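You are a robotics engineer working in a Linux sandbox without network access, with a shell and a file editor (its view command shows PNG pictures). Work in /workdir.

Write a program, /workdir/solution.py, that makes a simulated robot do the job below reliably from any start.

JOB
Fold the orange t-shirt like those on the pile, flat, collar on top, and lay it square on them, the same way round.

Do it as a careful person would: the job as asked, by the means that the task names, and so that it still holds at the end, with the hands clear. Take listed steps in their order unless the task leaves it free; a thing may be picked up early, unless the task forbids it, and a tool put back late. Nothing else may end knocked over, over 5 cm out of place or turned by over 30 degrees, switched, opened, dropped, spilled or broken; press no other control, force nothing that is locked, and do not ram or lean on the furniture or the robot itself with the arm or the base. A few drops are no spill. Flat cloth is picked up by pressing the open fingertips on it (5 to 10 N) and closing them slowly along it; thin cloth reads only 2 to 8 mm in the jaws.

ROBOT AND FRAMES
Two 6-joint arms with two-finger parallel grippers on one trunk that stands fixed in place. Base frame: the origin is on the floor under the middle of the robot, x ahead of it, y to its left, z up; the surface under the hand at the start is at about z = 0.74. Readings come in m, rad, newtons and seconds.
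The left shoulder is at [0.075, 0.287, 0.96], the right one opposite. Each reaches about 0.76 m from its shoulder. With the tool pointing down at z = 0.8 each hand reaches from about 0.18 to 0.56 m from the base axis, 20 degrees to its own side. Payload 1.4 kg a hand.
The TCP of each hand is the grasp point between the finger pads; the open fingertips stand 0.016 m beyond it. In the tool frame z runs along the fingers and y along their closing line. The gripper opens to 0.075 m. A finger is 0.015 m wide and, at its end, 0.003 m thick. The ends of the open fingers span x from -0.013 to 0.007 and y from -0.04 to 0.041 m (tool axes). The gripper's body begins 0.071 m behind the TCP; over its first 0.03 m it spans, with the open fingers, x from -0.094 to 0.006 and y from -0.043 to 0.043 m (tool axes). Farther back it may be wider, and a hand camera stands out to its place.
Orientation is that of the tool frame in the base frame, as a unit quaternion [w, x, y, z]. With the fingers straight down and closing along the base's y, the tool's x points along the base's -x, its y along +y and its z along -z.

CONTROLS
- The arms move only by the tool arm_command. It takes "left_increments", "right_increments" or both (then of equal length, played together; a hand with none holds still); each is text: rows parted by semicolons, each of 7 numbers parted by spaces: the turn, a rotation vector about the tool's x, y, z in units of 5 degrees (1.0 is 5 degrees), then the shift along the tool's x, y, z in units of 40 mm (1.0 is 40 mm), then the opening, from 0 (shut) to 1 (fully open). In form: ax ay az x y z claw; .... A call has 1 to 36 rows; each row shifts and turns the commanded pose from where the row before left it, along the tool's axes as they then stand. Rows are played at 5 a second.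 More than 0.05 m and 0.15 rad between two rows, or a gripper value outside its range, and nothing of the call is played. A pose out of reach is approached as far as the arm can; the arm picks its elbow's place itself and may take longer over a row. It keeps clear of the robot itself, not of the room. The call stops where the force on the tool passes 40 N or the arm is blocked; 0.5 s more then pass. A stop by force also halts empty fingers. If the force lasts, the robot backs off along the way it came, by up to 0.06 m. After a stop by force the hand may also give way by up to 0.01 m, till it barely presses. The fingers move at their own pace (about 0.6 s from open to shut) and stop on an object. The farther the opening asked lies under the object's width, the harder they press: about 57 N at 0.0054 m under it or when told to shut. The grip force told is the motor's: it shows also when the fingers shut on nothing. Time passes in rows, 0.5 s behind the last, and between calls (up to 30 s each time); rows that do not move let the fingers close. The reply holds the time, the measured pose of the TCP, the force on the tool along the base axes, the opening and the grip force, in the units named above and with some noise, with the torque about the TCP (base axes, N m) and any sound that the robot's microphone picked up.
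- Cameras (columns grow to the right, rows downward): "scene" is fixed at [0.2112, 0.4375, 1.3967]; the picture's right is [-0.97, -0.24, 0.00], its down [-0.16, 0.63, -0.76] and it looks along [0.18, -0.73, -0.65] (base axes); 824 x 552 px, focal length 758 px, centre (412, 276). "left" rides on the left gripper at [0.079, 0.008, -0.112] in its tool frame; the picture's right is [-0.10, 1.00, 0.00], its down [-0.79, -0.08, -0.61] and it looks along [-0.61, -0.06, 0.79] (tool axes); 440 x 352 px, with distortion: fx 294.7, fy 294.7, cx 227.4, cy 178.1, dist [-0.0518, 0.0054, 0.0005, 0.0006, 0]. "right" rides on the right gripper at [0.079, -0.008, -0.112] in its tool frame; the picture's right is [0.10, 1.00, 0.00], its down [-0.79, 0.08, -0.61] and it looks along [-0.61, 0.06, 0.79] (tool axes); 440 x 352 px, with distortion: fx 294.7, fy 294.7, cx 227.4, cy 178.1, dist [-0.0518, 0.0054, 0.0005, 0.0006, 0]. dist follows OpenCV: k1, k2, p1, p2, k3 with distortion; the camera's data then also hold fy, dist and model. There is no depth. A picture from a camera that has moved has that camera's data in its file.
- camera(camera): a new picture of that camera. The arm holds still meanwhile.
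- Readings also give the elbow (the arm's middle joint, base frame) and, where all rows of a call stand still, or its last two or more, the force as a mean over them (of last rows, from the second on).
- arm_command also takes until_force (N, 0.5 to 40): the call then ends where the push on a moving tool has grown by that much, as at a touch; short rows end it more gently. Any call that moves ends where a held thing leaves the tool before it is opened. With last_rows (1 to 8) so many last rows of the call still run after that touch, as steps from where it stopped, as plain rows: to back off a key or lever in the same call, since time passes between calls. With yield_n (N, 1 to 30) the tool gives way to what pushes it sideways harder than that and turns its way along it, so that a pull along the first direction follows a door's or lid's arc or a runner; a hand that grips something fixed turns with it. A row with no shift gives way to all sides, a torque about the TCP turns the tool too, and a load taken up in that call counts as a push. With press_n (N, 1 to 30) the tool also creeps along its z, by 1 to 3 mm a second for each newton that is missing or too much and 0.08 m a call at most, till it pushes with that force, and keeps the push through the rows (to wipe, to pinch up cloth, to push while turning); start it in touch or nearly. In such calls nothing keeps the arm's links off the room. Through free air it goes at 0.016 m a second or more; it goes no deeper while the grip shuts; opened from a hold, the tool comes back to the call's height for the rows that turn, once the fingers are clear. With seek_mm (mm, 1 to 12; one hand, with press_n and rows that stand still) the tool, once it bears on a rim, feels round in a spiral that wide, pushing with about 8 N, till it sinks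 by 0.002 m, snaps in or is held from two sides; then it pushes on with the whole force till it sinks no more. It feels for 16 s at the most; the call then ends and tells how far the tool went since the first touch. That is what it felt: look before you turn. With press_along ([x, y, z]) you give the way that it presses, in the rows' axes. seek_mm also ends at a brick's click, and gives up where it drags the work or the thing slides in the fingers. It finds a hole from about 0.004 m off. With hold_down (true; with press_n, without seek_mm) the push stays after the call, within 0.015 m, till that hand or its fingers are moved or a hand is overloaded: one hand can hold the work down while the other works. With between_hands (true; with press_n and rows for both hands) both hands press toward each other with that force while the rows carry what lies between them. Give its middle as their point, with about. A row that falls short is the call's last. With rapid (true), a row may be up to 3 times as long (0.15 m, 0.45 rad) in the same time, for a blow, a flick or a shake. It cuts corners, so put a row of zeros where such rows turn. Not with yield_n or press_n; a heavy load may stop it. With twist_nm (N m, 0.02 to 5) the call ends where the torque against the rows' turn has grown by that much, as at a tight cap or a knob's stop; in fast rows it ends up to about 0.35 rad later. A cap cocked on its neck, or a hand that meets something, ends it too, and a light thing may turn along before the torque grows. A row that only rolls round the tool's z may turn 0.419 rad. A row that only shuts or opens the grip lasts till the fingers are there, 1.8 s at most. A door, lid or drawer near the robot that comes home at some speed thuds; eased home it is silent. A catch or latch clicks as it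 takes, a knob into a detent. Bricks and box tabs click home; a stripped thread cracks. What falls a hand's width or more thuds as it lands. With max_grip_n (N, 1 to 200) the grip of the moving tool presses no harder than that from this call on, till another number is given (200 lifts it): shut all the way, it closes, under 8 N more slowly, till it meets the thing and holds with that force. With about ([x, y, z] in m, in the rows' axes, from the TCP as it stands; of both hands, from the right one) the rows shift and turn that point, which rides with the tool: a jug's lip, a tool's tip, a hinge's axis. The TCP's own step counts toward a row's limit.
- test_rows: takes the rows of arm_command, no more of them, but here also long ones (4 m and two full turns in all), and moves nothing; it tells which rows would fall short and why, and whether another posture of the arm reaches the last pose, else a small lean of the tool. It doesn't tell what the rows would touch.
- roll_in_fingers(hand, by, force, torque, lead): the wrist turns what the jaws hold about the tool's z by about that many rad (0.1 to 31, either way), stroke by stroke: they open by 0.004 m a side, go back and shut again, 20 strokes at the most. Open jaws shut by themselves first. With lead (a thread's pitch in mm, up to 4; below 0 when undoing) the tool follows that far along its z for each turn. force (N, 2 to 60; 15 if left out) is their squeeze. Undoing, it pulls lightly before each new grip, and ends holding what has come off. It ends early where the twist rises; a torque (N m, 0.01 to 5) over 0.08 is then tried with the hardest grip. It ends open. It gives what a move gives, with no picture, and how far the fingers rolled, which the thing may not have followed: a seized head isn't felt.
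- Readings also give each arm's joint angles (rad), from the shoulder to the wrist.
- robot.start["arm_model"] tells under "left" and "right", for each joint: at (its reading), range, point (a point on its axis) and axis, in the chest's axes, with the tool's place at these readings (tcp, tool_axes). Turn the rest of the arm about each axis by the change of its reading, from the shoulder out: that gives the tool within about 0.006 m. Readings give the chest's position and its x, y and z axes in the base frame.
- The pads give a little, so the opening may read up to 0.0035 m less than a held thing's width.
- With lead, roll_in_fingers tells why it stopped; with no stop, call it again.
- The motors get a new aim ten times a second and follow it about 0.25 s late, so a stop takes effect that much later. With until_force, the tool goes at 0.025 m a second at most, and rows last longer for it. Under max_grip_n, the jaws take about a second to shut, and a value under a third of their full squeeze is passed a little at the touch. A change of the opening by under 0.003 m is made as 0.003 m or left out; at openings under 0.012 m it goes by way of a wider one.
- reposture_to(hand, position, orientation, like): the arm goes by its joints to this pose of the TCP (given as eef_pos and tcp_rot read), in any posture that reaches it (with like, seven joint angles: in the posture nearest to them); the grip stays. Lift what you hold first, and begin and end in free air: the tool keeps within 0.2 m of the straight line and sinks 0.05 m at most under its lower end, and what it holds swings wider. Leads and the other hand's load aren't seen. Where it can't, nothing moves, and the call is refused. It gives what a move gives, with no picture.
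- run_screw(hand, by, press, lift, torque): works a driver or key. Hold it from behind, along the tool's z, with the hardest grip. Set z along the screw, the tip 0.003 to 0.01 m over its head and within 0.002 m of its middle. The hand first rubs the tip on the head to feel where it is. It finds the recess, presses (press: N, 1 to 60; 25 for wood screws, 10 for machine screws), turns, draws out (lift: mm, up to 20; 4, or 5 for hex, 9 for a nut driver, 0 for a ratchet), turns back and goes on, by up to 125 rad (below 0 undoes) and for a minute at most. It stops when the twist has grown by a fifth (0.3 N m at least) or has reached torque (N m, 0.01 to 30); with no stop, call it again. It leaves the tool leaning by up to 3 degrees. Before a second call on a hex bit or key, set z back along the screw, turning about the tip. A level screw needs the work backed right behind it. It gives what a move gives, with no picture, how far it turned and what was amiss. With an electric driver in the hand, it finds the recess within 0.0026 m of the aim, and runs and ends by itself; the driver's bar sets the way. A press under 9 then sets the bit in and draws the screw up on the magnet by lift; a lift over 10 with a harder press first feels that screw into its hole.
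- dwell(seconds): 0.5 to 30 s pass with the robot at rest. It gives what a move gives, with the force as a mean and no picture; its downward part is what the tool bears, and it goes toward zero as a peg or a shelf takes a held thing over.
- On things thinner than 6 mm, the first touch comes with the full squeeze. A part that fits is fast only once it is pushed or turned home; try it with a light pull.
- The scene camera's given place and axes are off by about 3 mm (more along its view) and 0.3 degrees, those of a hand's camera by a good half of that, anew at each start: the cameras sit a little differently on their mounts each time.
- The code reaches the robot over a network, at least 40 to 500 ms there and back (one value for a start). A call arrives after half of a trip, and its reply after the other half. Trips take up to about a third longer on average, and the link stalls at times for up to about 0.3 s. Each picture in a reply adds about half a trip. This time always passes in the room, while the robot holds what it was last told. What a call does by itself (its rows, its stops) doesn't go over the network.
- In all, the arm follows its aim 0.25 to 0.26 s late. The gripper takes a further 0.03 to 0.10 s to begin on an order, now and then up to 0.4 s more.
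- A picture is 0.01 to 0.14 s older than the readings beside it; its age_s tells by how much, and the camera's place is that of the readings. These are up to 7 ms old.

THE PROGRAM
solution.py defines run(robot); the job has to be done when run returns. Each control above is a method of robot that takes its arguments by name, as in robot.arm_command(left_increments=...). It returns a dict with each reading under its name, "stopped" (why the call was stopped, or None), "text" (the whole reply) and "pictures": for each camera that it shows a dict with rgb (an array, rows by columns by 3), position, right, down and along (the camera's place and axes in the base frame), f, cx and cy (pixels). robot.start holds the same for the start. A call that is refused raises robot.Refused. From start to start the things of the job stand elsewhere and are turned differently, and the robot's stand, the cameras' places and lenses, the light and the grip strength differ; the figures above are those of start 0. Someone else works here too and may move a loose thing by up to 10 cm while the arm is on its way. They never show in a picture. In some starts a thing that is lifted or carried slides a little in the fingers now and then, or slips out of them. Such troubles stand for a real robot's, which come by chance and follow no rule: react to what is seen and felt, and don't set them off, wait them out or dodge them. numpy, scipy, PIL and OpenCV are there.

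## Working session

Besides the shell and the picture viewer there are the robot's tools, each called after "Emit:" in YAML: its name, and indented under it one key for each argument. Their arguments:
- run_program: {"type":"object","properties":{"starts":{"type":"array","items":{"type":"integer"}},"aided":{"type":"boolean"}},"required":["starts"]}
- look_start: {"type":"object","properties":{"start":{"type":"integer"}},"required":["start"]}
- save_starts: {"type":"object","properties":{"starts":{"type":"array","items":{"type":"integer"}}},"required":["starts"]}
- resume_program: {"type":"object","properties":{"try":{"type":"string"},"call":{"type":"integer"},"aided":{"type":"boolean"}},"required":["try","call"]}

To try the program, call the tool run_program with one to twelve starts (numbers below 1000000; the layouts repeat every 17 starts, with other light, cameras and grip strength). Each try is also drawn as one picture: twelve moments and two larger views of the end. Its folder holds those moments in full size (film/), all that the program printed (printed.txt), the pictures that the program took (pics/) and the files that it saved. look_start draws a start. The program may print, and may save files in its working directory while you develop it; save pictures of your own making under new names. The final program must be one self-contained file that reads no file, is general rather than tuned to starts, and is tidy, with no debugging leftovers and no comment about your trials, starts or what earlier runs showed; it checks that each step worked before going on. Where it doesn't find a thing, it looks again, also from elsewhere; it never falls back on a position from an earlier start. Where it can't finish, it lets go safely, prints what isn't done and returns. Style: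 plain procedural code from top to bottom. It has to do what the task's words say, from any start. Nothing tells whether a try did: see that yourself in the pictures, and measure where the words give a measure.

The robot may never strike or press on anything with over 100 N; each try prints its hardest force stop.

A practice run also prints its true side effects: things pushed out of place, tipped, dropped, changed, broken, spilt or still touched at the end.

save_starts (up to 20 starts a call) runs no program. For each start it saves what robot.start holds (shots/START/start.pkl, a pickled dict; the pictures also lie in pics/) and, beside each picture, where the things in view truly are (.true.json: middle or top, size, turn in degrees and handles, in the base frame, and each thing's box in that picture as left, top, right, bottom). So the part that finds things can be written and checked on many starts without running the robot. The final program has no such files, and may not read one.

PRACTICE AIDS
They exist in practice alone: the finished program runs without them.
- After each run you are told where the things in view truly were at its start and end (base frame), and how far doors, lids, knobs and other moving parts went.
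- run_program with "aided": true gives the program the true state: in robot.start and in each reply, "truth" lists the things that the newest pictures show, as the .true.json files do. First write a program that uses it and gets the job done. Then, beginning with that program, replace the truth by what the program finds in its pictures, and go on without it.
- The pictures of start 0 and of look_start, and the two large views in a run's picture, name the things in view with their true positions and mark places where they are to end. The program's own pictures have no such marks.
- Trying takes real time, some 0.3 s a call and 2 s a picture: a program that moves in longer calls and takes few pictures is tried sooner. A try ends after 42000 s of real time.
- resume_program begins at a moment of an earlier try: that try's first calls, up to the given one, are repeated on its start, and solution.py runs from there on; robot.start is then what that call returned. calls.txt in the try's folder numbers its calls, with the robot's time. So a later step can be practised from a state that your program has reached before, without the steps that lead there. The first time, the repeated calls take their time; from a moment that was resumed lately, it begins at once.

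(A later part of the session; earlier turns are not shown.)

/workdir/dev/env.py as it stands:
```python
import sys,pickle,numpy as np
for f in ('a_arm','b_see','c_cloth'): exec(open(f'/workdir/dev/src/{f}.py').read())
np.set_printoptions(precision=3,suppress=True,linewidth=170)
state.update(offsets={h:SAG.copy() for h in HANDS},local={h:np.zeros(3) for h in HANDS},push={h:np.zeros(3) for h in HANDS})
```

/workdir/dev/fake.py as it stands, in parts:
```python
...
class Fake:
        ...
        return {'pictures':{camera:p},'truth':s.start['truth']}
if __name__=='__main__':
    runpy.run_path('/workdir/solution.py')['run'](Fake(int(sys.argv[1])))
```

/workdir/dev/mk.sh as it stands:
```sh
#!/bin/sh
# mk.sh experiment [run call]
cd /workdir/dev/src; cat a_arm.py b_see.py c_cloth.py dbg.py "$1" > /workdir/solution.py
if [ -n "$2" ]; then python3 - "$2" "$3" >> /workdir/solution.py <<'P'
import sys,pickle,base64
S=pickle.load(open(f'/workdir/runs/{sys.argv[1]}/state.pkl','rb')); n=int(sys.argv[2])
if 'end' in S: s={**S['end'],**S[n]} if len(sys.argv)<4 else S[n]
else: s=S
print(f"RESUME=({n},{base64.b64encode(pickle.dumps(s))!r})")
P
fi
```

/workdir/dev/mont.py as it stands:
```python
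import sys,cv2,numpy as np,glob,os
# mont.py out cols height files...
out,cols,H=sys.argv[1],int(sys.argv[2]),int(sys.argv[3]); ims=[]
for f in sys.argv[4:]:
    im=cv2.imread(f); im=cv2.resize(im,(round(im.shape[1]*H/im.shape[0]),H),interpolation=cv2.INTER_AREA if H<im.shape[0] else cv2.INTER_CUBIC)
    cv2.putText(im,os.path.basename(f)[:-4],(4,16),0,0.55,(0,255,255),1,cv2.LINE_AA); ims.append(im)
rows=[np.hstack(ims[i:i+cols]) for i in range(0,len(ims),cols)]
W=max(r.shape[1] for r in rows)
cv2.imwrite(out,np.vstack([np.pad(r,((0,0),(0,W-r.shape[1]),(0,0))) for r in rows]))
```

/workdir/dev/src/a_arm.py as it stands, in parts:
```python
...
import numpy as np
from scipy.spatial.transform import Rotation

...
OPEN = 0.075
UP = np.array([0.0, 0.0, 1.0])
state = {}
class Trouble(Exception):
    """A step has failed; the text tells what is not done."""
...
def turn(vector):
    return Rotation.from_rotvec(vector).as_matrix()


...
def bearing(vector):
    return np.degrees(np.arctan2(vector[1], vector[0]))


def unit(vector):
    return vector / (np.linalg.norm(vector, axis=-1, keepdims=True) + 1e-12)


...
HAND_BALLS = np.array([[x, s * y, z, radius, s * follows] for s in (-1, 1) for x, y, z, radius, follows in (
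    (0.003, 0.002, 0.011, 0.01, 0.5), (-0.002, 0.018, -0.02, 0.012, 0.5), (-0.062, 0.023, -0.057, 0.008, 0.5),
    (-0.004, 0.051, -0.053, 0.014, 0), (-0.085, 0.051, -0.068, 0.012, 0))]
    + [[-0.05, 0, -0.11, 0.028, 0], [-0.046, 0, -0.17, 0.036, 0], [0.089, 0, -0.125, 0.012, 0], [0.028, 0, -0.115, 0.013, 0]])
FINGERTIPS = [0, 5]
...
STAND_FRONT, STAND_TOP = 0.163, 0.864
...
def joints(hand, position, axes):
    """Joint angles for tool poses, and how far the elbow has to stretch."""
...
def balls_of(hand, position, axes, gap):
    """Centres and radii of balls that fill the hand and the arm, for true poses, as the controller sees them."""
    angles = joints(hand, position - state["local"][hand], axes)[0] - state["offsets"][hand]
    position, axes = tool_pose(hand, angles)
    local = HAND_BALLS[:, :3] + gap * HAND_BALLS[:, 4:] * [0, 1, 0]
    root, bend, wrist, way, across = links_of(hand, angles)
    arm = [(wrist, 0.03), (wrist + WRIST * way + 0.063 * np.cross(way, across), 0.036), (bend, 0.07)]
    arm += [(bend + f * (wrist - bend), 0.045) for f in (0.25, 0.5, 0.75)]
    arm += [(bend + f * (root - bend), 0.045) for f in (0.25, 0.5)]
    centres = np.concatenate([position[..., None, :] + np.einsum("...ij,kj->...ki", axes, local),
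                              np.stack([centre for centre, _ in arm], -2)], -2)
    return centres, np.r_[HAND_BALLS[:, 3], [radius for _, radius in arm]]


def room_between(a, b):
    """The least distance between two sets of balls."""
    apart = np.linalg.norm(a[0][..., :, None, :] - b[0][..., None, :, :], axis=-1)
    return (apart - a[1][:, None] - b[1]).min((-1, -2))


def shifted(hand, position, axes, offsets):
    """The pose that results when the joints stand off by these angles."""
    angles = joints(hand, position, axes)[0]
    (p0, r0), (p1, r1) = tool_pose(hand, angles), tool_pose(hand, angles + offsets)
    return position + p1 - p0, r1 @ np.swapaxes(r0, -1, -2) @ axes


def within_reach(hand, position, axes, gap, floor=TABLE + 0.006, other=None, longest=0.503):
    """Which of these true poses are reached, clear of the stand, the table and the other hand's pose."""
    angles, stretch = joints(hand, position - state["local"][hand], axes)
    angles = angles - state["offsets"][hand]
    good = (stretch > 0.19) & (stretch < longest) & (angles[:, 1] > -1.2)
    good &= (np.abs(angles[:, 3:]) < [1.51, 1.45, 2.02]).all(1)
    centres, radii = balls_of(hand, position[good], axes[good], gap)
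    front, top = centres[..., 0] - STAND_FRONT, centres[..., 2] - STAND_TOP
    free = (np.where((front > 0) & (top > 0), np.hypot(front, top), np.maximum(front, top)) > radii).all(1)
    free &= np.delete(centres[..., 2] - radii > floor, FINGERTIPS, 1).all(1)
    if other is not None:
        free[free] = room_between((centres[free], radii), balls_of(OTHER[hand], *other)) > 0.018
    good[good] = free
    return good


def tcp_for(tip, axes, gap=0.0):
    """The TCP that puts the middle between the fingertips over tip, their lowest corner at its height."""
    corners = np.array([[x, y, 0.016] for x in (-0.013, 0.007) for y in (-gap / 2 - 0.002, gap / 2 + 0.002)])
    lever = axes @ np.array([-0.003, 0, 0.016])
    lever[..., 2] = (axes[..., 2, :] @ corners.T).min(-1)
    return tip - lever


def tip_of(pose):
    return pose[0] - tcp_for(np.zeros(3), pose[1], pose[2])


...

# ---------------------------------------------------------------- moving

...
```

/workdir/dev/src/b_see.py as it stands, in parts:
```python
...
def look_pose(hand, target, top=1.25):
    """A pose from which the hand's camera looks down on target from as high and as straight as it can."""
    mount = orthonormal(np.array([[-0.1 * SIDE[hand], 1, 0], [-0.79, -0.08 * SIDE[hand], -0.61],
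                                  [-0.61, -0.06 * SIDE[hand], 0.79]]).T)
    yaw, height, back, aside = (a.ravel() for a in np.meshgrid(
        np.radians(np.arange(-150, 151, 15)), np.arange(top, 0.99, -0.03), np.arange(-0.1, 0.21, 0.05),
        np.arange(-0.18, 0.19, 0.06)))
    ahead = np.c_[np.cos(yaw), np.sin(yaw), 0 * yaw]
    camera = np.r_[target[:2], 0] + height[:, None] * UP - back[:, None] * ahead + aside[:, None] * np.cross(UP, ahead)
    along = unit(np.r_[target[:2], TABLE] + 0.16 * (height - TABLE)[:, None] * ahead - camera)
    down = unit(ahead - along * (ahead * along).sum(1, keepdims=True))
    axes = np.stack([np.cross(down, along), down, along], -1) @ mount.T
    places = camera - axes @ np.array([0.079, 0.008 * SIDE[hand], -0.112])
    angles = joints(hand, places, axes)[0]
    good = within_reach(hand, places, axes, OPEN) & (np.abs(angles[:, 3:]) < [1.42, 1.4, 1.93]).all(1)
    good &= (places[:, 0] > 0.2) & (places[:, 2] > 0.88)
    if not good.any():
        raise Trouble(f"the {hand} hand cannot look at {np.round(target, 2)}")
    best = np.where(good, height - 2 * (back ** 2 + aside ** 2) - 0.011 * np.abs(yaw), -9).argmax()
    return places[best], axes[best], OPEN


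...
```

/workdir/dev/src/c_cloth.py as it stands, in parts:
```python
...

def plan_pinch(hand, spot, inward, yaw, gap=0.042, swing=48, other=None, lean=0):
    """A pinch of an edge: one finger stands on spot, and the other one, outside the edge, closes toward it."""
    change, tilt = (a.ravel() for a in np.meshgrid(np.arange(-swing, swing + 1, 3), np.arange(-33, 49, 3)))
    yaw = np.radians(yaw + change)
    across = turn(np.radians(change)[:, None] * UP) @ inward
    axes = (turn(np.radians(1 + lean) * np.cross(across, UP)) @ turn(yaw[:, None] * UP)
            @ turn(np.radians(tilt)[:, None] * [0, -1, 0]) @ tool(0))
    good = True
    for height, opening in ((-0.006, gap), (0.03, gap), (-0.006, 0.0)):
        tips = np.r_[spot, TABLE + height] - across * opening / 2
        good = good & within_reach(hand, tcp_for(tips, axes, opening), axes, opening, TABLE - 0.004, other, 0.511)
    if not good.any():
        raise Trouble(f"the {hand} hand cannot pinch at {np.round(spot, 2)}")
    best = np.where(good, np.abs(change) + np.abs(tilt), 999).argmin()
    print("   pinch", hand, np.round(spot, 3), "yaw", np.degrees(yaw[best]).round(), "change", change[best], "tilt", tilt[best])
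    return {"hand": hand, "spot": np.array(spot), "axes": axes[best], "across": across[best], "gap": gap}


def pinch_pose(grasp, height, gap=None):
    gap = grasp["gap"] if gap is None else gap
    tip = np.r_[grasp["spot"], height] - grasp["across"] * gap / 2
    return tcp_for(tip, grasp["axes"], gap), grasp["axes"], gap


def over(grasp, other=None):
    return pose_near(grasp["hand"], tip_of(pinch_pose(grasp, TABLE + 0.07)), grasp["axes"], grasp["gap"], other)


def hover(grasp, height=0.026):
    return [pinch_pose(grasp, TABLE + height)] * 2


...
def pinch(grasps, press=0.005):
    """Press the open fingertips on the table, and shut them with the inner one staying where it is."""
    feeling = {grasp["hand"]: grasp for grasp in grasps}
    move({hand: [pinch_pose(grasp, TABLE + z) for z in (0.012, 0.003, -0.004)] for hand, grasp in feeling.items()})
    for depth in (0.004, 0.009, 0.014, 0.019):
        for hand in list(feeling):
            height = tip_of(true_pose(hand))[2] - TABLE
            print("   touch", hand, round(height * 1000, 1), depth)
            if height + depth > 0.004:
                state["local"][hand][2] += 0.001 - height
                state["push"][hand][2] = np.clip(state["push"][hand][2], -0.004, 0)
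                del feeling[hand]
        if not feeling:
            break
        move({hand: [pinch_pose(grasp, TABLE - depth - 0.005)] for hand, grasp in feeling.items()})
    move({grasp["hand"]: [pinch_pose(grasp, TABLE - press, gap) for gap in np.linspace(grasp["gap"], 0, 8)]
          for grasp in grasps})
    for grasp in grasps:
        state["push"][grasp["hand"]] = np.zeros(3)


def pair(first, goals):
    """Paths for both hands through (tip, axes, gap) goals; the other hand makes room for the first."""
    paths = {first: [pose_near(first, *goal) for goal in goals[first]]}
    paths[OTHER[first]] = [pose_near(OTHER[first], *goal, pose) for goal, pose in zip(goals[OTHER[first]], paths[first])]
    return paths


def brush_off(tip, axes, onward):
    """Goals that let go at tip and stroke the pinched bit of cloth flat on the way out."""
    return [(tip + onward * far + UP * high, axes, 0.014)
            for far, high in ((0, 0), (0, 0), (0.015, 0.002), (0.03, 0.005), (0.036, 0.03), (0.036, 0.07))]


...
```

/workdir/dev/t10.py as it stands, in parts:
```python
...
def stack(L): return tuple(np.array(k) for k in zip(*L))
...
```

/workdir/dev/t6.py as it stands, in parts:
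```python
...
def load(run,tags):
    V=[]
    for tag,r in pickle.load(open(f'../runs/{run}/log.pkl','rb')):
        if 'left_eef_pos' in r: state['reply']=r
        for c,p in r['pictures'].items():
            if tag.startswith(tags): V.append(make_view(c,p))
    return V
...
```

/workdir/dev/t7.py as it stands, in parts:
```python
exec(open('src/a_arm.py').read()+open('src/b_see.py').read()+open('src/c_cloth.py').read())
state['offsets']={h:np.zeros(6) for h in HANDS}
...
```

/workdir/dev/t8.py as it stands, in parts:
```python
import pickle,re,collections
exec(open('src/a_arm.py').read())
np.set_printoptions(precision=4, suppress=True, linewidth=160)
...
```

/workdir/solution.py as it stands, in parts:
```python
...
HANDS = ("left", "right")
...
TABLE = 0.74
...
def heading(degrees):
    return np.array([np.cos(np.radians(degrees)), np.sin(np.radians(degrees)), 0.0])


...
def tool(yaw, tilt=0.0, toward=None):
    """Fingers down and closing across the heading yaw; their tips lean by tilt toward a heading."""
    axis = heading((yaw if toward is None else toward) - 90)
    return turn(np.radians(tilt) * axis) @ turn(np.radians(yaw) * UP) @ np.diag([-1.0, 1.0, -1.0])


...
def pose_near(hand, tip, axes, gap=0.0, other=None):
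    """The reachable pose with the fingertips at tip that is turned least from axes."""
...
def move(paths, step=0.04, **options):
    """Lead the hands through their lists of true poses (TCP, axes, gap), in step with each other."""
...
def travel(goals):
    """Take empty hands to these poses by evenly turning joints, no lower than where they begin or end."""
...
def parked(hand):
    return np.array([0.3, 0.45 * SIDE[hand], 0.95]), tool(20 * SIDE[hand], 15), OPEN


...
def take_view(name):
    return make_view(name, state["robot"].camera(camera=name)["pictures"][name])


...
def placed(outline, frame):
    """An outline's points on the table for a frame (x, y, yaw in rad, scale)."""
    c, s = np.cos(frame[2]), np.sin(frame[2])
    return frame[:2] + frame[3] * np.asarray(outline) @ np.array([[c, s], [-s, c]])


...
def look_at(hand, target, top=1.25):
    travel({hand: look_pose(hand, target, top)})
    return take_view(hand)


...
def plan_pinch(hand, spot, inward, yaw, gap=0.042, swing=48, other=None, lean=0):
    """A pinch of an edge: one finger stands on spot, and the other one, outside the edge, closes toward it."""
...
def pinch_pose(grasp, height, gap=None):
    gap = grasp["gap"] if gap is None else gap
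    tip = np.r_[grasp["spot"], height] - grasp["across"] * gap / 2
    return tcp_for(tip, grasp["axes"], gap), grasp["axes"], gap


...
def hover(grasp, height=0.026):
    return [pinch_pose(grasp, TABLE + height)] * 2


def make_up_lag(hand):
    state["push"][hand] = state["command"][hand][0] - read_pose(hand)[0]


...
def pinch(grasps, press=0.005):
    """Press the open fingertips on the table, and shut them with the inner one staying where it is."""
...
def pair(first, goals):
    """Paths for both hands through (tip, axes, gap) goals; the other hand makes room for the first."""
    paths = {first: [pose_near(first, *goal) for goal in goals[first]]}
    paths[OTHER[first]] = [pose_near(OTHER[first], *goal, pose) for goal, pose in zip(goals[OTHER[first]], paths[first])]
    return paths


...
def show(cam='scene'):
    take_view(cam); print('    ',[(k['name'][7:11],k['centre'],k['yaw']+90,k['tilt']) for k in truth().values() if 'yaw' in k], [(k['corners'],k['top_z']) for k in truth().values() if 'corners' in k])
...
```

```bash
cd /workdir/dev; cat > src/x6.py <<'E'
def pp(paths):
    for h,p in paths.items(): print('     ',h,[tuple(np.degrees(Rotation.from_matrix(k[1]@tool(0).T).as_rotvec()).round().astype(int).tolist()) for k in p])
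    return paths
def job():
    frame=np.array([0.3189,0.0025,-0.0138,1]); yaw=np.degrees(frame[2]); deep=0.042
    along={'right':0.027,'left':0.207}
    G={'left':plan_pinch('left',placed([along['left'],0.103-deep],frame),heading(yaw-90),yaw,0.068,9)}
    G['right']=plan_pinch('right',placed([along['right'],0.103-deep],frame),heading(yaw-90),yaw,0.068,9,pinch_pose(G['left'],TABLE))
    travel({'left':hover(G['left'],0.09)[0],'right':pose_near('right',np.array([0.3,-0.15,0.85]),tool(0),0.068)})
    move({'right':[hover(G['right'],0.09)[0]]}) or 1/0
    move({h:hover(G[h],0.05) for h in HANDS}) or 1/0
    for h in HANDS: make_up_lag(h)
    pinch(list(G.values())); move({h:[pinch_pose(G[h],TABLE,0.0)] for h in HANDS})
    for h in HANDS: take_view(h)
    L=0.207-deep
    up=[(0.002,0.03),(0.01,0.07),(0.03,0.12),(0.06,0.16),(0.07,0.2),(0.06,0.245)]
    move(pp(pair('left',{h:[(np.r_[placed([along[h],0.103-deep-a],frame),TABLE+z],tool(yaw),0.0) for a,z in up] for h in HANDS})),0.03) or 1/0
    show()
    P=np.array([0.431,0.269,np.radians(-1),1]); py=-1; top=0.781
    def goal(h,y,z,t): return np.r_[placed([along[h]-0.118,y],P),top+z],tool(py,t,py+90),0.0
    way=[(-0.2,0.205,10),(-0.1,0.205,25),(0.0,0.2,40),(0.07,0.19,50),(0.1,L+0.015,50)]
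    move(pp(pair('right',{h:[goal(h,*w) for w in way] for h in HANDS})),0.03) or 1/0
    show()
    way=[(0.1,L-0.005,50),(0.07,L-0.022,48),(0.03,L-0.055,45),(-0.01,L-0.095,42),(-0.045,0.04,40),(-0.066,0.016,40)]
    move(pp(pair('right',{h:[goal(h,*w) for w in way[:3]] for h in HANDS})),0.025) or 1/0
    show()
    move(pp(pair('right',{h:[goal(h,*w) for w in way[3:]] for h in HANDS})),0.025) or 1/0
    show()
    out=[(-0.066,0.02,40),(-0.066,0.02,40),(-0.1,0.02,40),(-0.13,0.02,40),(-0.16,0.04,35),(-0.16,0.1,30)]
    move(pp(pair('right',{h:[(*goal(h,*w)[:2],0.03) for w in out] for h in HANDS})),0.025)
    travel({h:parked(h) for h in HANDS}); show()
    look_at('left',P[:2])
E
sed -i 's/^if __name__/def resume_fix(f):\n    pass\nif __name__/' fake.py
python3 - <<'E'
p='/workdir/dev/fake.py'; s=open(p).read()
s=s[:s.index('def resume_fix')]+'''if __name__=='__main__':
    G=runpy.run_path('/workdir/solution.py'); f=Fake(int(sys.argv[1]))
    if G.get('RESUME'):
        import base64; st=pickle.loads(base64.b64decode(G['RESUME'][1])); f.r=dict(f.r); f.pic0=dict(f.start); f.start=dict(f.start)
        for h,(p,R,g) in st['command'].items():
            q=Rot.from_matrix(R).as_quat(); f.r[h+'_eef_pos']=list(p); f.r[h+'_tcp_rot']=[q[3],*q[:3]]
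    G['run'](f)
'''
open(p,'w').write(s)
E
./mk.sh x6.py 015_start15 82; python3 fake.py 15 2>&1 | cut -c1-170 | grep -v "blue\|camera"
```

```text
   pinch left [0.527 0.061] yaw -1.0 change 0 tilt 9
   pinch right [0.347 0.063] yaw 8.0 change 9 tilt 48
[83] travel t=2.3 w=0 n=8 l tip=[0.536 0.087 0.832] err=[-0. -0. -0.] F=[-1.  0.  0.] gap=0.06800025 gf=0
[83] travel t=2.3 w=0 n=8 r tip=[ 0.309 -0.147  0.848] err=[ 0.  0. -0.] F=[-0.  0. -0.] gap=0.06800025 gf=0
[84]  t=4.4 w=0 n=7 r tip=[0.346 0.103 0.835] err=[ 0.  0. -0.] F=[-0.  0. -0.] gap=0.06800025 gf=0
[85]  t=5.5 w=0 n=2 l tip=[0.536 0.087 0.792] err=[-0. -0. -0.] F=[-1.  0.  0.] gap=0.06800025 gf=0
[85]  t=5.5 w=0 n=2 r tip=[0.346 0.103 0.795] err=[ 0.  0. -0.] F=[-0.  0. -0.] gap=0.06800025 gf=0
[86] pinch t=6.8 w=0 n=3 l tip=[0.537 0.087 0.742] err=[-0. -0.  4.] F=[-1.  0.  0.] gap=0.06800025 gf=0
[86] pinch t=6.8 w=0 n=3 r tip=[0.346 0.103 0.744] err=[0. 0. 3.] F=[-0.  0. -0.] gap=0.06800025 gf=0
   touch left 0.4 0.004
   touch right -1.3 0.004
[87] pinch t=7.7 w=0 n=1 r tip=[0.346 0.103 0.744] err=[ 0. -0.  8.] F=[-0.  0. -0.] gap=0.06800025 gf=0
   touch right -1.3 0.009
[88] pinch t=10.0 w=0 n=8 l tip=[0.536 0.053 0.744] err=[-0. -0.  6.] F=[-1.  0.  0.] gap=0.004 gf=0
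[88] pinch t=10.0 w=0 n=8 r tip=[0.351 0.069 0.745] err=[ 0. -0.  6.] F=[-0.  0. -0.] gap=0.004 gf=0
[89]  t=10.9 w=0 n=1 l tip=[0.536 0.053 0.744] err=[-0. -0.  1.] F=[-1.  0.  0.] gap=0.004 gf=0
[89]  t=10.9 w=0 n=1 r tip=[0.351 0.069 0.745] err=[0. 0. 2.] F=[-0.  0. -0.] gap=0.004 gf=0
      left [(-8, -8, -1), (-4, -12, -1), (-8, -16, -1), (-12, -20, -1), (-20, -20, 3), (-16, -28, -1)]
      right [(16, 4, -13), (24, 4, -9), (20, 0, -21), (24, -8, -17), (20, -8, -13), (16, -20, -13)]
[92]  t=15.0 w=1 n=17 l tip=[ 0.532 -0.007  0.991] err=[-0. -0.  0.] F=[-1.  0.  0.] gap=0.004 gf=0
[92]  t=15.0 w=1 n=17 r tip=[0.354 0.008 0.986] err=[ 0. -0.  0.] F=[-0.  0. -0.] gap=0.004 gf=0
      right [(14, 0, -1), (29, -5, -4), (48, -4, 0), (62, -2, -5), (66, -12, -5)]
      left [(-26, -17, -7), (-7, -20, -17), (8, -15, -17), (25, -11, -23), (25, -9, -19)]
[94]  t=18.9 w=1 n=16 l tip=[0.531 0.364 0.961] err=[ 0. -0. -0.] F=[-1.  0.  0.] gap=0.004 gf=0
[94]  t=18.9 w=1 n=16 r tip=[0.346 0.374 0.968] err=[ 0. -0.  0.] F=[-0.  0. -0.] gap=0.004 gf=0
      right [(62, -9, -11), (56, -4, -9), (49, 0, -1)]
      left [(25, -9, -19), (23, -10, -23), (16, -6, -24)]
[96]  t=20.8 w=1 n=6 l tip=[0.53  0.293 0.891] err=[0. 0. 0.] F=[-1.  0.  0.] gap=0.004 gf=0
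[96]  t=20.8 w=1 n=6 r tip=[0.346 0.306 0.894] err=[ 0. -0.  0.] F=[-0.  0. -0.] gap=0.004 gf=0
      right [(42, 0, -1), (40, 0, -1), (40, 0, -1)]
      left [(6, -3, -17), (11, -1, -26), (11, -1, -26)]
[98]  t=22.9 w=2 n=7 l tip=[0.528 0.195 0.797] err=[ 0.  0. -0.] F=[-1.  0.  0.] gap=0.004 gf=0
[98]  t=22.9 w=2 n=7 r tip=[0.345 0.211 0.799] err=[ 0. -0.  0.] F=[-0.  0. -0.] gap=0.004 gf=0
      right [(40, 0, -1), (40, 0, -1), (40, 0, -1), (40, 0, -1), (35, 0, -1), (30, 0, -1)]
      left [(23, -13, 34), (23, -13, 34), (3, -4, -21), (7, -10, -27), (2, -9, -27), (-2, -14, -22)]
[100]  t=28.4 w=3 n=24 l tip=[0.526 0.1   0.884] err=[0. 0. 0.] F=[-1.  0.  0.] gap=0.03 gf=0
[100]  t=28.4 w=3 n=24 r tip=[0.344 0.116 0.882] err=[-0. -0. -0.] F=[-0.  0. -0.] gap=0.03 gf=0
[101] travel t=32.1 w=3 n=15 l tip=[0.317 0.455 0.934] err=[0. 0. 0.] F=[-1.  0.  0.] gap=0.075 gf=0
[101] travel t=32.1 w=3 n=15 r tip=[ 0.313 -0.457  0.933] err=[-0. -0. -0.] F=[-0.  0. -0.] gap=0.075 gf=0
[103] travel<look_at t=36.8 w=3 n=20 l tip=[0.374 0.261 1.087] err=[0. 0. 0.] F=[-1.  0.  0.] gap=0.075 gf=0
```

```bash
cd /workdir/dev; python3 - <<'E'
p='src/a_arm.py'; s=open(p).read()
a=s.index('def within_reach'); b=s.index('def tcp_for')
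s=s[:a]+'''def strains(hand, position, axes, gap):
    """By how many metres true poses overstep the arm's reach, its joints' ends, the stand and the table."""
    angles, stretch = joints(hand, position - state["local"][hand], axes)
    angles = angles - state["offsets"][hand]
    centres, radii = balls = balls_of(hand, position, axes, gap)
    front, top = centres[..., 0] - STAND_FRONT, centres[..., 2] - STAND_TOP
    stand = np.where((front > 0) & (top > 0), np.hypot(front, top), np.maximum(front, top))
    table = np.delete(TABLE - 0.004 + radii - centres[..., 2], FINGERTIPS, -1)
    reach = np.stack([0.19 - stretch, stretch - 0.508, 0.2 * (-1.2 - angles[..., 1])], -1)
    return np.concatenate([reach, 0.2 * (np.abs(angles[..., 3:]) - [1.5, 1.45, 2.0]), radii - stand, table], -1), balls


'''+s[b:]
a=s.index('def room_between'); b=s.index('def shifted')
s=s[:a]+'''def overlaps(a, b):
    """By how many metres each pair from two sets of balls is closer than it should be."""
    apart = np.linalg.norm(a[0][..., :, None, :] - b[0][..., None, :, :], axis=-1)
    return (0.018 + a[1][:, None] + b[1] - apart).reshape(*apart.shape[:-2], -1)


'''+s[b:]
a=s.index('LEANS = '); b=s.index('# ---------------------------------------------------------------- moving')
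s=s[:a]+'''def plan(goals, weights=(1, 1, 1), smooth=1.0):
    """Poses for each hand's list of (tip, axes, gap) goals, turned no more than reach and room call for.

    The weights tell how much a turn about the vertical, the tool's x and the tool's y is shunned.
    """
    hands, count = list(goals), max(len(path) for path in goals.values())
    tips, wanted, gaps = ({hand: np.array([path[min(k, len(path) - 1)][part] for k in range(count)])
                           for hand, path in goals.items()} for part in range(3))
    size = 3 * len(hands)

    def poses_of(turns):
        poses = {}
        for k, hand in enumerate(hands):
            yaw, lean, tilt = (turn((turns[..., 3 * k + i, None] * axis).reshape(-1, 3)).reshape(*turns.shape[:-1], 3, 3)
                               for i, axis in enumerate((UP, [1, 0, 0], [0, 1, 0])))
            axes = yaw @ wanted[hand] @ lean @ tilt
            poses[hand] = tcp_for(tips[hand], axes, gaps[hand]), axes, gaps[hand]
        return poses

    def faults_of(turns):
        faults, balls = zip(*[strains(hand, *pose) for hand, pose in poses_of(turns).items()])
        return np.concatenate(faults + ((overlaps(*balls),) if len(balls) == 2 else ()), -1)

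    prior = np.kron(np.eye(count), np.diag(np.tile(weights, len(hands)) ** 2))
    steps = np.kron(np.diff(np.eye(count), axis=0), np.eye(size))
    prior = prior + smooth ** 2 * steps.T @ steps
    turns = np.zeros((count, size))
    for round_ in range(45):
        faults = faults_of(turns + 1e-4 * np.eye(size + 1, size, -1)[:, None])
        softness = 0.0012 + 0.01 * 0.85 ** round_
        costs = 0.15 * np.logaddexp(0, faults / softness)
        slopes = (costs[1:] - costs[0]) / 1e-4
        normal = prior + block_diag(*np.einsum("ink,jnk->nij", slopes, slopes))
        step = -np.linalg.solve(normal, prior @ turns.ravel() + np.einsum("ink,nk->ni", slopes, costs[0]).ravel())
        turns += 0.6 * step.reshape(count, size) / max(1, np.abs(step).max() / 0.25)
    worst = faults_of(turns).max(-1)
    if worst.max() > 0.004:
        raise Trouble("out of reach: " + ", ".join(f"{hand} hand at {tips[hand][worst.argmax()].round(2)}" for hand in hands))
    return {hand: list(zip(*poses)) for hand, poses in poses_of(turns).items()}


def pose_near(hand, tip, axes, gap=0.0):
    return plan({hand: [(tip, axes, gap)]})[hand][0]


'''+s[b:]
s=s.replace('''    corners = np.array([[x, y, 0.016] for x in (-0.013, 0.007) for y in (-gap / 2 - 0.002, gap / 2 + 0.002)])
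    lever = axes @ np.array([-0.003, 0, 0.016])
    lever[..., 2] = (axes[..., 2, :] @ corners.T).min(-1)
''','''    lever = axes @ np.array([-0.003, 0, 0.016])
    lever[..., 2] -= 0.01 * np.abs(axes[..., 2, 0]) + (gap / 2 + 0.002) * np.abs(axes[..., 2, 1])
''')
s=s.replace("HAND_BALLS[:, :3] + gap * HAND_BALLS[:, 4:] * [0, 1, 0]","HAND_BALLS[:, :3] + np.multiply.outer(gap, HAND_BALLS[:, 4:] * [0, 1, 0])").replace('"...ij,kj->...ki"','"...ij,...kj->...ki"')
s=s.replace("from scipy.spatial","from scipy.linalg import block_diag\nfrom scipy.spatial")
open(p,'w').write(s)
p='src/b_see.py'; s=open(p).read()
s=s.replace("within_reach(hand, places, axes, OPEN) &","(strains(hand, places, axes, OPEN)[0] < -0.004).all(1) &")
open(p,'w').write(s)
p='src/c_cloth.py'; s=open(p).read()
a=s.index('def plan_pinch'); b=s.index('def pinch_pose')
s=s[:a]+'''def plan_pinches(wishes, gap, weights=(1, 8, 0.7)):
    """Pinches of edges for (spot, inward heading) wishes: one finger stands on spot, the other one closes toward it."""
    goals = {}
    for hand, (spot, inward) in wishes.items():
        axes = tool((inward + 180) % 180 - 90)
        goals[hand] = [(np.r_[spot, TABLE + height] - heading(inward) * opening / 2, axes, opening)
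                       for height, opening in ((0.04, gap), (-0.005, gap), (-0.005, 0.0))]
    grasps = {}
    for hand, poses in plan(goals, weights, 20).items():
        spot, inward = wishes[hand]
        axes = poses[1][1]
        across = unit(axes[:, 1] * [1, 1, 0]) * np.sign(axes[:, 1] @ heading(inward))
        grasps[hand] = {"spot": np.array(spot), "axes": axes, "across": across, "gap": gap}
        print("   pinch", hand, np.round(spot, 3), "change", round(bearing(across) - inward), "lean", np.degrees(axes[2, 1]).round(), "tilt", np.degrees(np.arcsin(axes[2, 0])).round())
    return grasps


'''+s[b:]
a=s.index('def over('); b=s.index('def hover')
s=s[:a]+'''def over(grasps, height=0.07):
    paths = plan({hand: [(tip_of(pinch_pose(grasp, TABLE + height)), grasp["axes"], grasp["gap"])] for hand, grasp in grasps.items()})
    return {hand: path[0] for hand, path in paths.items()}


'''+s[b:]
s=s.replace('''    feeling = {grasp["hand"]: grasp for grasp in grasps}
''','''    feeling = dict(grasps)
''').replace('''    move({grasp["hand"]: [pinch_pose(grasp, TABLE - press, gap) for gap in np.linspace(grasp["gap"], 0, 8)]
          for grasp in grasps})
    for grasp in grasps:
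        state["push"][grasp["hand"]] = np.zeros(3)''','''    move({hand: [pinch_pose(grasp, TABLE - press, gap) for gap in np.linspace(grasp["gap"], 0, 8)]
          for hand, grasp in grasps.items()})
    for hand in grasps:
        state["push"][hand] = np.zeros(3)''')
a=s.index('def pair('); b=s.index('def brush_off')
s=s[:a]+s[b:]
open(p,'w').write(s)
p='src/x6.py'; s=open(p).read()
a=s.index("    G={'left'"); b=s.index("    move({h:hover")
s=s[:a]+'''    G=plan_pinches({h:(placed([along[h],0.103-deep],frame),yaw-90) for h in HANDS},0.068)
    O=over(G,0.09)
    travel({'left':O['left'],'right':pose_near('right',np.array([0.3,-0.15,0.85]),tool(0),0.068)})
    move({'right':[O['right']]}) or 1/0
'''+s[b:]
s=s.replace("pinch(list(G.values()))","pinch(G)").replace("pair('left',","plan(").replace("pair('right',","plan(")
open(p,'w').write(s)
E
./mk.sh x6.py 015_start15 82; time python3 fake.py 15 2>&1 | cut -c1-170 | grep -v "blue\|camera\|tip="
```

```text
   pinch left [0.527 0.061] change 0 lean -0.0 tilt -13.0
   pinch right [0.347 0.063] change -2 lean -0.0 tilt -23.0
   touch left 0.3 0.004
   touch right 0.6 0.004
      left [(-12, -7, -5), (-14, -7, -3), (-18, -9, -1), (-24, -11, 2), (-28, -14, 3), (-30, -16, 5)]
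      right [(10, 5, -6), (10, 5, -6), (9, 5, -6), (6, 4, -6), (9, 0, -9), (11, -4, -9)]
      left [(-13, -20, -5), (4, -19, -9), (24, -15, -2), (40, -11, -5), (49, -8, 0)]
      right [(24, -8, -9), (42, -5, -7), (60, 9, 8), (74, 7, 6), (83, 5, 4)]
      left [(48, -5, -1), (40, -7, -7), (34, -6, -9)]
      right [(81, 5, 4), (70, 7, 5), (63, 8, 5)]
      left [(29, -6, 9), (28, -7, 6), (29, -8, 4)]
      right [(53, -6, -4), (48, -8, -6), (45, -10, -7)]
      left [(28, -8, 6), (27, -7, 6), (21, -6, -6), (19, -9, -7), (10, -10, -5), (0, -10, -2)]
      right [(45, -10, -7), (45, -9, -7), (51, 9, 3), (49, 9, 1), (40, 9, 0), (31, 10, 0)]
real	0m1.244s
user	0m1.320s
sys	0m0.103s
```

Emit:
resume_program:
  try: "015_start15"
  call: 82
  aided: true

```text
start 15: the program ran to its end; ended at 176 s after 21 calls; force stops 0; side effects: tee pile was pushed out of place; picture: runs/016_start15/film.png
truly, at the start (base frame, m): orange t-shirt middle [0.493, -0.005, 0.742], its own corners (two of the hem, then the upper outer ends) [[0.231, -0.184, 0.742], [0.236, 0.181, 0.743], [0.624, 0.267, 0.743], [0.616, -0.282, 0.743]], the middle of its top edge [0.717, -0.009, 0.742], 100% lying open; folded blue t-shirt middle [0.515, 0.451, 0.771], turned -72.0 degrees; folded grey t-shirt middle [0.517, 0.458, 0.75], turned -74.0 degrees
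truly, at the end (base frame, m): orange t-shirt middle [0.381, 0.269, 0.789], its own corners (two of the hem, then the upper outer ends) [[0.52, 0.219, 0.783], [0.541, 0.244, 0.796], [0.374, 0.337, 0.798], [0.244, 0.195, 0.742]], the middle of its top edge [0.437, 0.321, 0.783], 29% lying open; folded blue t-shirt middle [0.431, 0.269, 0.771], turned -91.0 degrees; folded grey t-shirt middle [0.432, 0.27, 0.75], turned -92.0 degrees
=177 n=16 l tip=[0.526 0.361 0.968] err=[-4. -3. -5.] F=[ 5. -1.  1.] gap=0.0035 gf=54
[93]  t=157.2 w=177 n=16 r tip=[0.346 0.374 0.973] err=[ 0. -0.  4.] F=[-3. -5. -0.] gap=0.007 gf=47
[94] show camera {'camera': 'scene'} w=181
     [('blue', [0.431, 0.269, 0.771], -1.0, 0), ('grey', [0.432, 0.27, 0.75], -2.0, 0)] [([[0.233, 0.203, 0.748], [0.519, 0.224, 0.783], [0.554, 0.374, 0.916], [0.261, 0.327, 0.794]], 0.982)]
      left [(35, -4, -9), (38, -8, -9), (35, -9, -10)]
      right [(73, 1, -1), (67, 5, 3), (59, 5, 2)]
[95]  t=159.9 w=209 n=7 l tip=[0.526 0.295 0.904] err=[-3.  2.  3.] F=[ 0.  0. -0.] gap=0.0035 gf=54
[95]  t=159.9 w=209 n=7 r tip=[0.346 0.306 0.896] err=[0. 1. 0.] F=[ 3.  5. -1.] gap=0.007 gf=47
[96] show camera {'camera': 'scene'} w=214
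     [('blue', [0.431, 0.269, 0.771], -1.0, 0), ('grey', [0.432, 0.27, 0.75], -2.0, 0)] [([[0.245, 0.195, 0.742], [0.52, 0.221, 0.783], [0.544, 0.343, 0.793], [0.279, 0.357, 0.769]], 0.922)]
      left [(29, -6, 6), (27, -6, 5), (28, -7, 3)]
      right [(52, -4, -4), (46, -6, -5), (43, -9, -7)]
[97]  t=162.6 w=245 n=7 l tip=[0.525 0.197 0.809] err=[-3.  2.  3.] F=[-5.  3. -0.] gap=0.0035 gf=54
[97]  t=162.6 w=245 n=7 r tip=[0.342 0.215 0.809] err=[-2.  5.  5.] F=[ 2.  3. -1.] gap=0.007 gf=47
[98] show camera {'camera': 'scene'} w=249
     [('blue', [0.431, 0.269, 0.771], -1.0, 0), ('grey', [0.432, 0.27, 0.75], -2.0, 0)] [([[0.244, 0.195, 0.742], [0.545, 0.199, 0.812], [0.537, 0.318, 0.797], [0.268, 0.341, 0.757]], 0.833)]
      left [(28, -7, -12), (27, -7, -12), (26, -8, -11), (24, -11, -11), (15, -12, -9), (6, -13, -6)]
      right [(50, 6, 1), (50, 6, 1), (49, 6, 1), (47, 6, -1), (40, 5, -2), (32, 5, -2)]
[99]  t=166.5 w=277 n=13 l tip=[0.528 0.101 0.891] err=[ 2.  1. -3.] F=[-1.  1. -2.] gap=0.0302 gf=0
[99]  t=166.5 w=277 n=13 r tip=[0.348 0.121 0.887] err=[3. 4. 3.] F=[ 0. -0. -0.] gap=0.0305 gf=0
[100] travel t=170.3 w=279 n=15 l tip=[0.312 0.454 0.934] err=[-5. -1. -1.] F=[3. 1. 1.] gap=0.0747 gf=0
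[100] travel t=170.3 w=279 n=15 r tip=[ 0.317 -0.455  0.934] err=[4. 2. 0.] F=[ 2. -1.  1.] gap=0.0747 gf=0
[101] show camera {'camera': 'scene'} w=280
     [('blue', [0.431, 0.269, 0.771], -1.0, 0), ('grey', [0.432, 0.27, 0.75], -2.0, 0)] [([[0.244, 0.195, 0.742], [0.544, 0.19, 0.787], [0.538, 0.319, 0.796], [0.27, 0.344, 0.765]], 0.831)]
[102] travel<look_at t=175.6 w=282 n=20 l tip=[0.374 0.258 1.083] err=[ 1. -3. -3.] F=[ 1.  1. -1.] gap=0.0747 gf=0
[103] look_at camera {'camera': 'left'} w=283
```

```bash
cd /workdir/runs/016_start15; grep -A1 "pinch\|touch" printed.txt | cut -c1-140 | head -20; python3 ../../dev/mont.py /tmp/m.png 3 400 $(ls pics/*.png | tail -8)
```

```text
   pinch left [0.527 0.061] change 0 lean -0.0 tilt -13.0
   pinch right [0.347 0.063] change -2 lean -0.0 tilt -23.0
[83] travel t=140.2 w=16 n=8 l tip=[0.531 0.089 0.835] err=[-5.  1.  1.] F=[-4.  2. -1.] gap=0.068 gf=0
--
[86] pinch t=145.3 w=27 n=4 l tip=[0.527 0.087 0.756] err=[ 3. 13. 17.] F=[16.  6. 24.] gap=0.068 gf=0
[86] pinch t=145.3 w=27 n=4 r tip=[0.342 0.1   0.745] err=[-12. -25.  12.] F=[-10. -13.  25.] gap=0.0668 gf=0
   touch left 11.7 0.004
   touch right 2.1 0.004
[87] pinch t=147.7 w=59 n=8 l tip=[0.52  0.058 0.757] err=[-3. 19.  8.] F=[ 4. 11. 12.] gap=0.0035 gf=54
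[87] pinch t=147.7 w=59 n=8 r tip=[0.343 0.077 0.748] err=[-11. -15.  13.] F=[-8. -4. 28.] gap=0.008 gf=52
[88]  t=148.7 w=74 n=1 l tip=[0.526 0.058 0.757] err=[-9.  5.  3.] F=[-5.  4.  5.] gap=0.0035 gf=54
```

View /tmp/m.png

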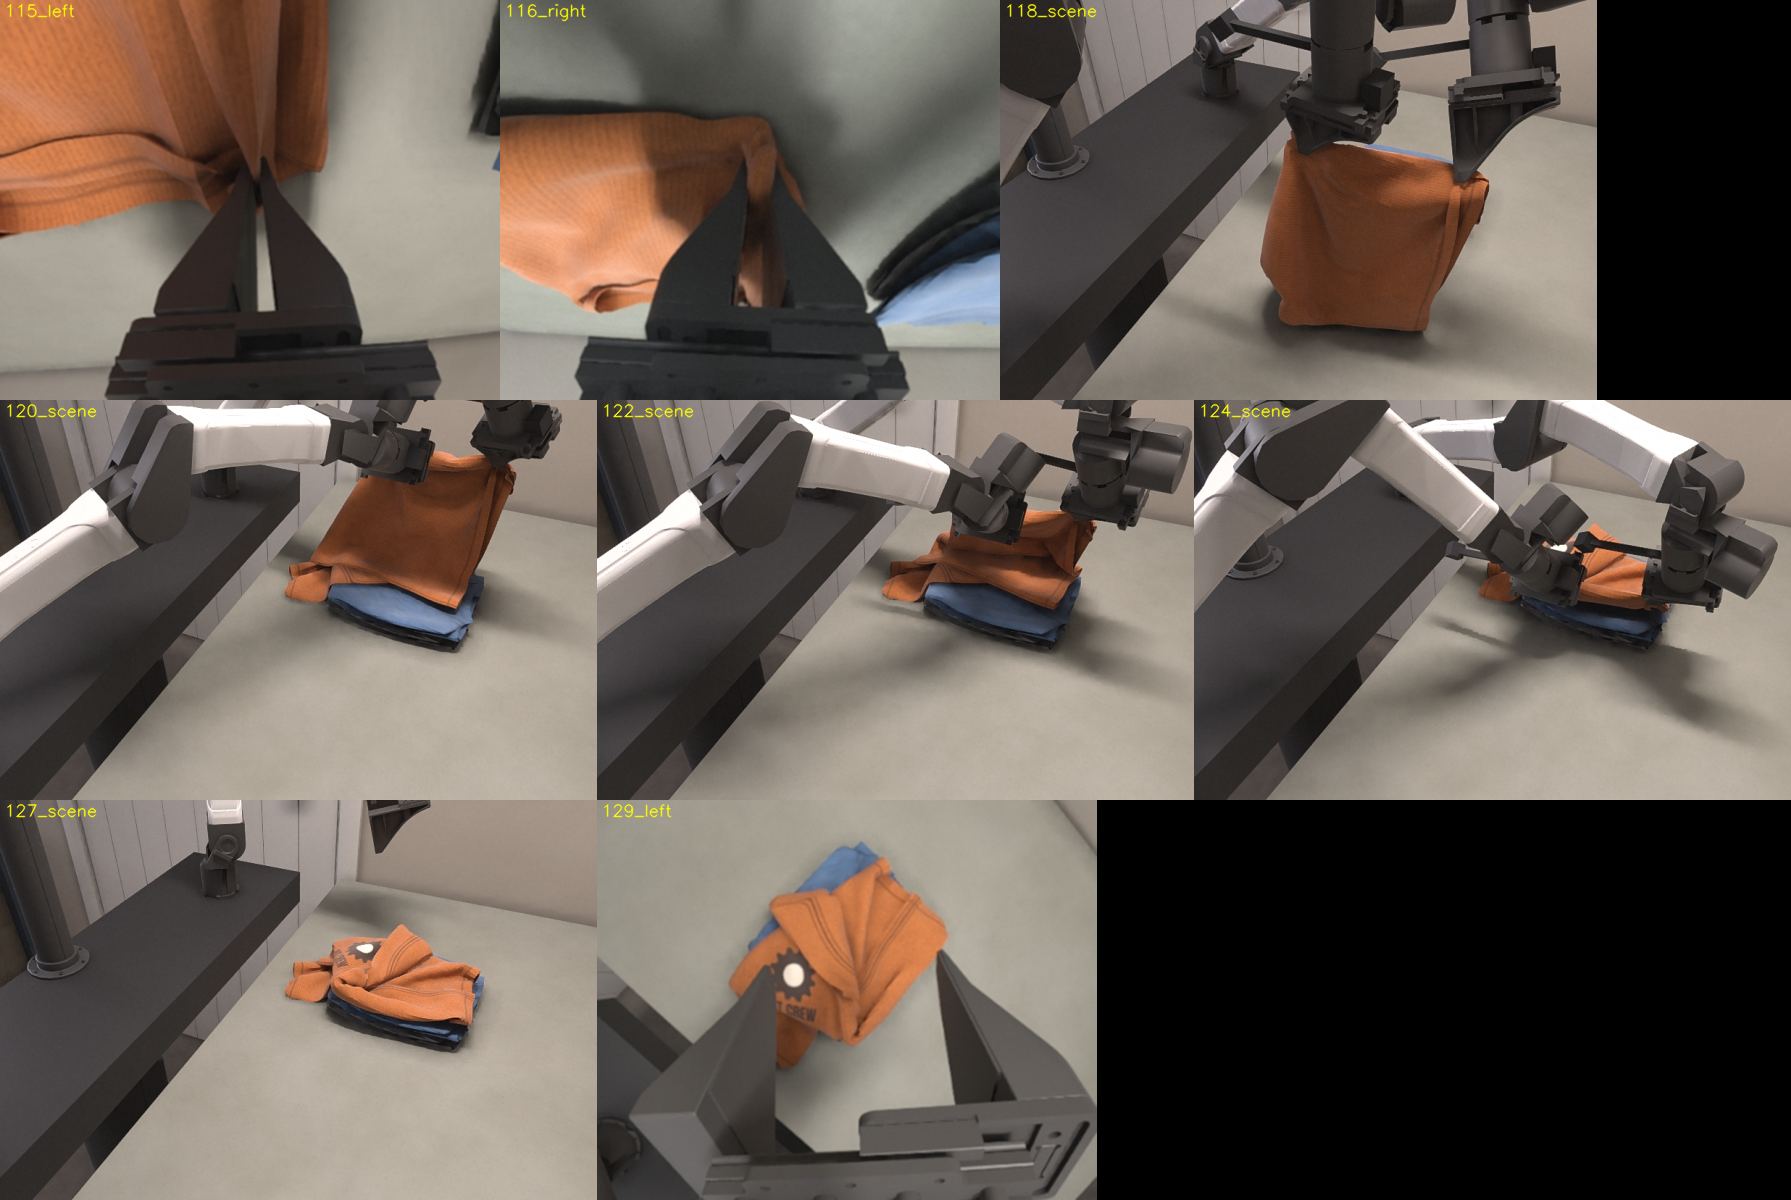

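```bash
cd /workdir/runs/016_start15; sed -n 3,20p printed.txt | cut -c1-140; ls film; cd ../../dev; cat > t12.py <<'E'
from env import *
S=pickle.load(open('../runs/016_start15/state.pkl','rb')); L={n:r for n,t,r in pickle.load(open('../runs/016_start15/log.pkl','rb'))}
for n in (84,85,86,87,91):
    state.update(S[n]); state['reply']=L[n]
    for name,f in (('aim',aim_of),('true',true_pose)):
        o=overlaps(balls_of('left',*f('left')),balls_of('right',*f('right'))).reshape(22,22); idx=np.argsort(-o.ravel())[:4]
        print(n,name,[(int(i//22),int(i%22),round(float(0.018-o.ravel()[i]),3)) for i in idx])
E
python3 t12.py
```

```text
[83] travel t=140.2 w=16 n=8 l tip=[0.531 0.089 0.835] err=[-5.  1.  1.] F=[-4.  2. -1.] gap=0.068 gf=0
[83] travel t=140.2 w=16 n=8 r tip=[ 0.308 -0.146  0.851] err=[-1.  1.  3.] F=[-2. -1.  1.] gap=0.0675 gf=0
[84]  t=142.3 w=17 n=7 r tip=[0.352 0.088 0.833] err=[ -3. -16.  -0.] F=[ -3. -12.   1.] gap=0.0665 gf=0
[85]  t=143.7 w=17 n=3 l tip=[0.549 0.101 0.793] err=[12. 14. -0.] F=[-1. 13. -6.] gap=0.068 gf=0
[85]  t=143.7 w=17 n=3 r tip=[0.356 0.081 0.796] err=[  0. -22.   4.] F=[ -5. -12.   7.] gap=0.0665 gf=0
[86] pinch t=145.3 w=27 n=4 l tip=[0.527 0.087 0.756] err=[ 3. 13. 17.] F=[16.  6. 24.] gap=0.068 gf=0
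[86] pinch t=145.3 w=27 n=4 r tip=[0.342 0.1   0.745] err=[-12. -25.  12.] F=[-10. -13.  25.] gap=0.0668 gf=0
   touch left 11.7 0.004
   touch right 2.1 0.004
[87] pinch t=147.7 w=59 n=8 l tip=[0.52  0.058 0.757] err=[-3. 19.  8.] F=[ 4. 11. 12.] gap=0.0035 gf=54
[87] pinch t=147.7 w=59 n=8 r tip=[0.343 0.077 0.748] err=[-11. -15.  13.] F=[-8. -4. 28.] gap=0.008 gf=52
[88]  t=148.7 w=74 n=1 l tip=[0.526 0.058 0.757] err=[-9.  5.  3.] F=[-5.  4.  5.] gap=0.0035 gf=54
[88]  t=148.7 w=74 n=1 r tip=[0.345 0.074 0.75 ] err=[-8.  4.  7.] F=[-4.  2. 15.] gap=0.0075 gf=50
[89]  camera {'camera': 'left'} w=78
[90]  camera {'camera': 'right'} w=84
      left [(-12, -4, 5), (-15, -9, -2), (-17, -11, -2), (-21, -14, 1), (-27, -15, 5), (-32, -17, 6)]
      right [(7, -8, -1), (11, 1, -5), (9, 2, -5), (8, 2, -6), (6, 5, -8), (8, 2, -10)]
[91]  t=152.8 w=125 n=12 l tip=[ 0.535 -0.003  0.998] err=[ 3.  2. -5.] F=[ 4. -1.  1.] gap=0.0035 gf=54
00_122s.png
01_129s.png
02_136s.png
03_138s.png
04_145s.png
05_153s.png
06_153s.png
07_158s.png
08_160s.png
09_163s.png
10_171s.png
11_176s.png
84 aim [(18, 15, 0.018), (17, 15, 0.019), (12, 9, 0.023), (16, 15, 0.028)]
84 true [(12, 9, -0.0), (12, 7, 0.019), (18, 15, 0.023), (17, 15, 0.026)]
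85 aim [(18, 15, 0.014), (17, 15, 0.014), (16, 15, 0.025), (16, 14, 0.026)]
85 true [(12, 9, -0.001), (18, 15, 0.016), (17, 15, 0.02), (12, 7, 0.02)]
86 aim [(12, 4, 0.028), (12, 10, 0.03), (12, 9, 0.031), (18, 15, 0.032)]
86 true [(17, 14, 0.02), (16, 14, 0.024), (12, 10, 0.025), (18, 14, 0.029)]
87 aim [(12, 10, 0.029), (18, 15, 0.029), (12, 4, 0.03), (12, 2, 0.031)]
87 true [(12, 10, 0.022), (17, 14, 0.023), (16, 14, 0.025), (12, 4, 0.03)]
91 aim [(13, 9, 0.019), (12, 8, 0.02), (12, 9, 0.03), (12, 10, 0.036)]
91 true [(13, 9, 0.014), (12, 8, 0.015), (12, 9, 0.029), (12, 7, 0.032)]
```

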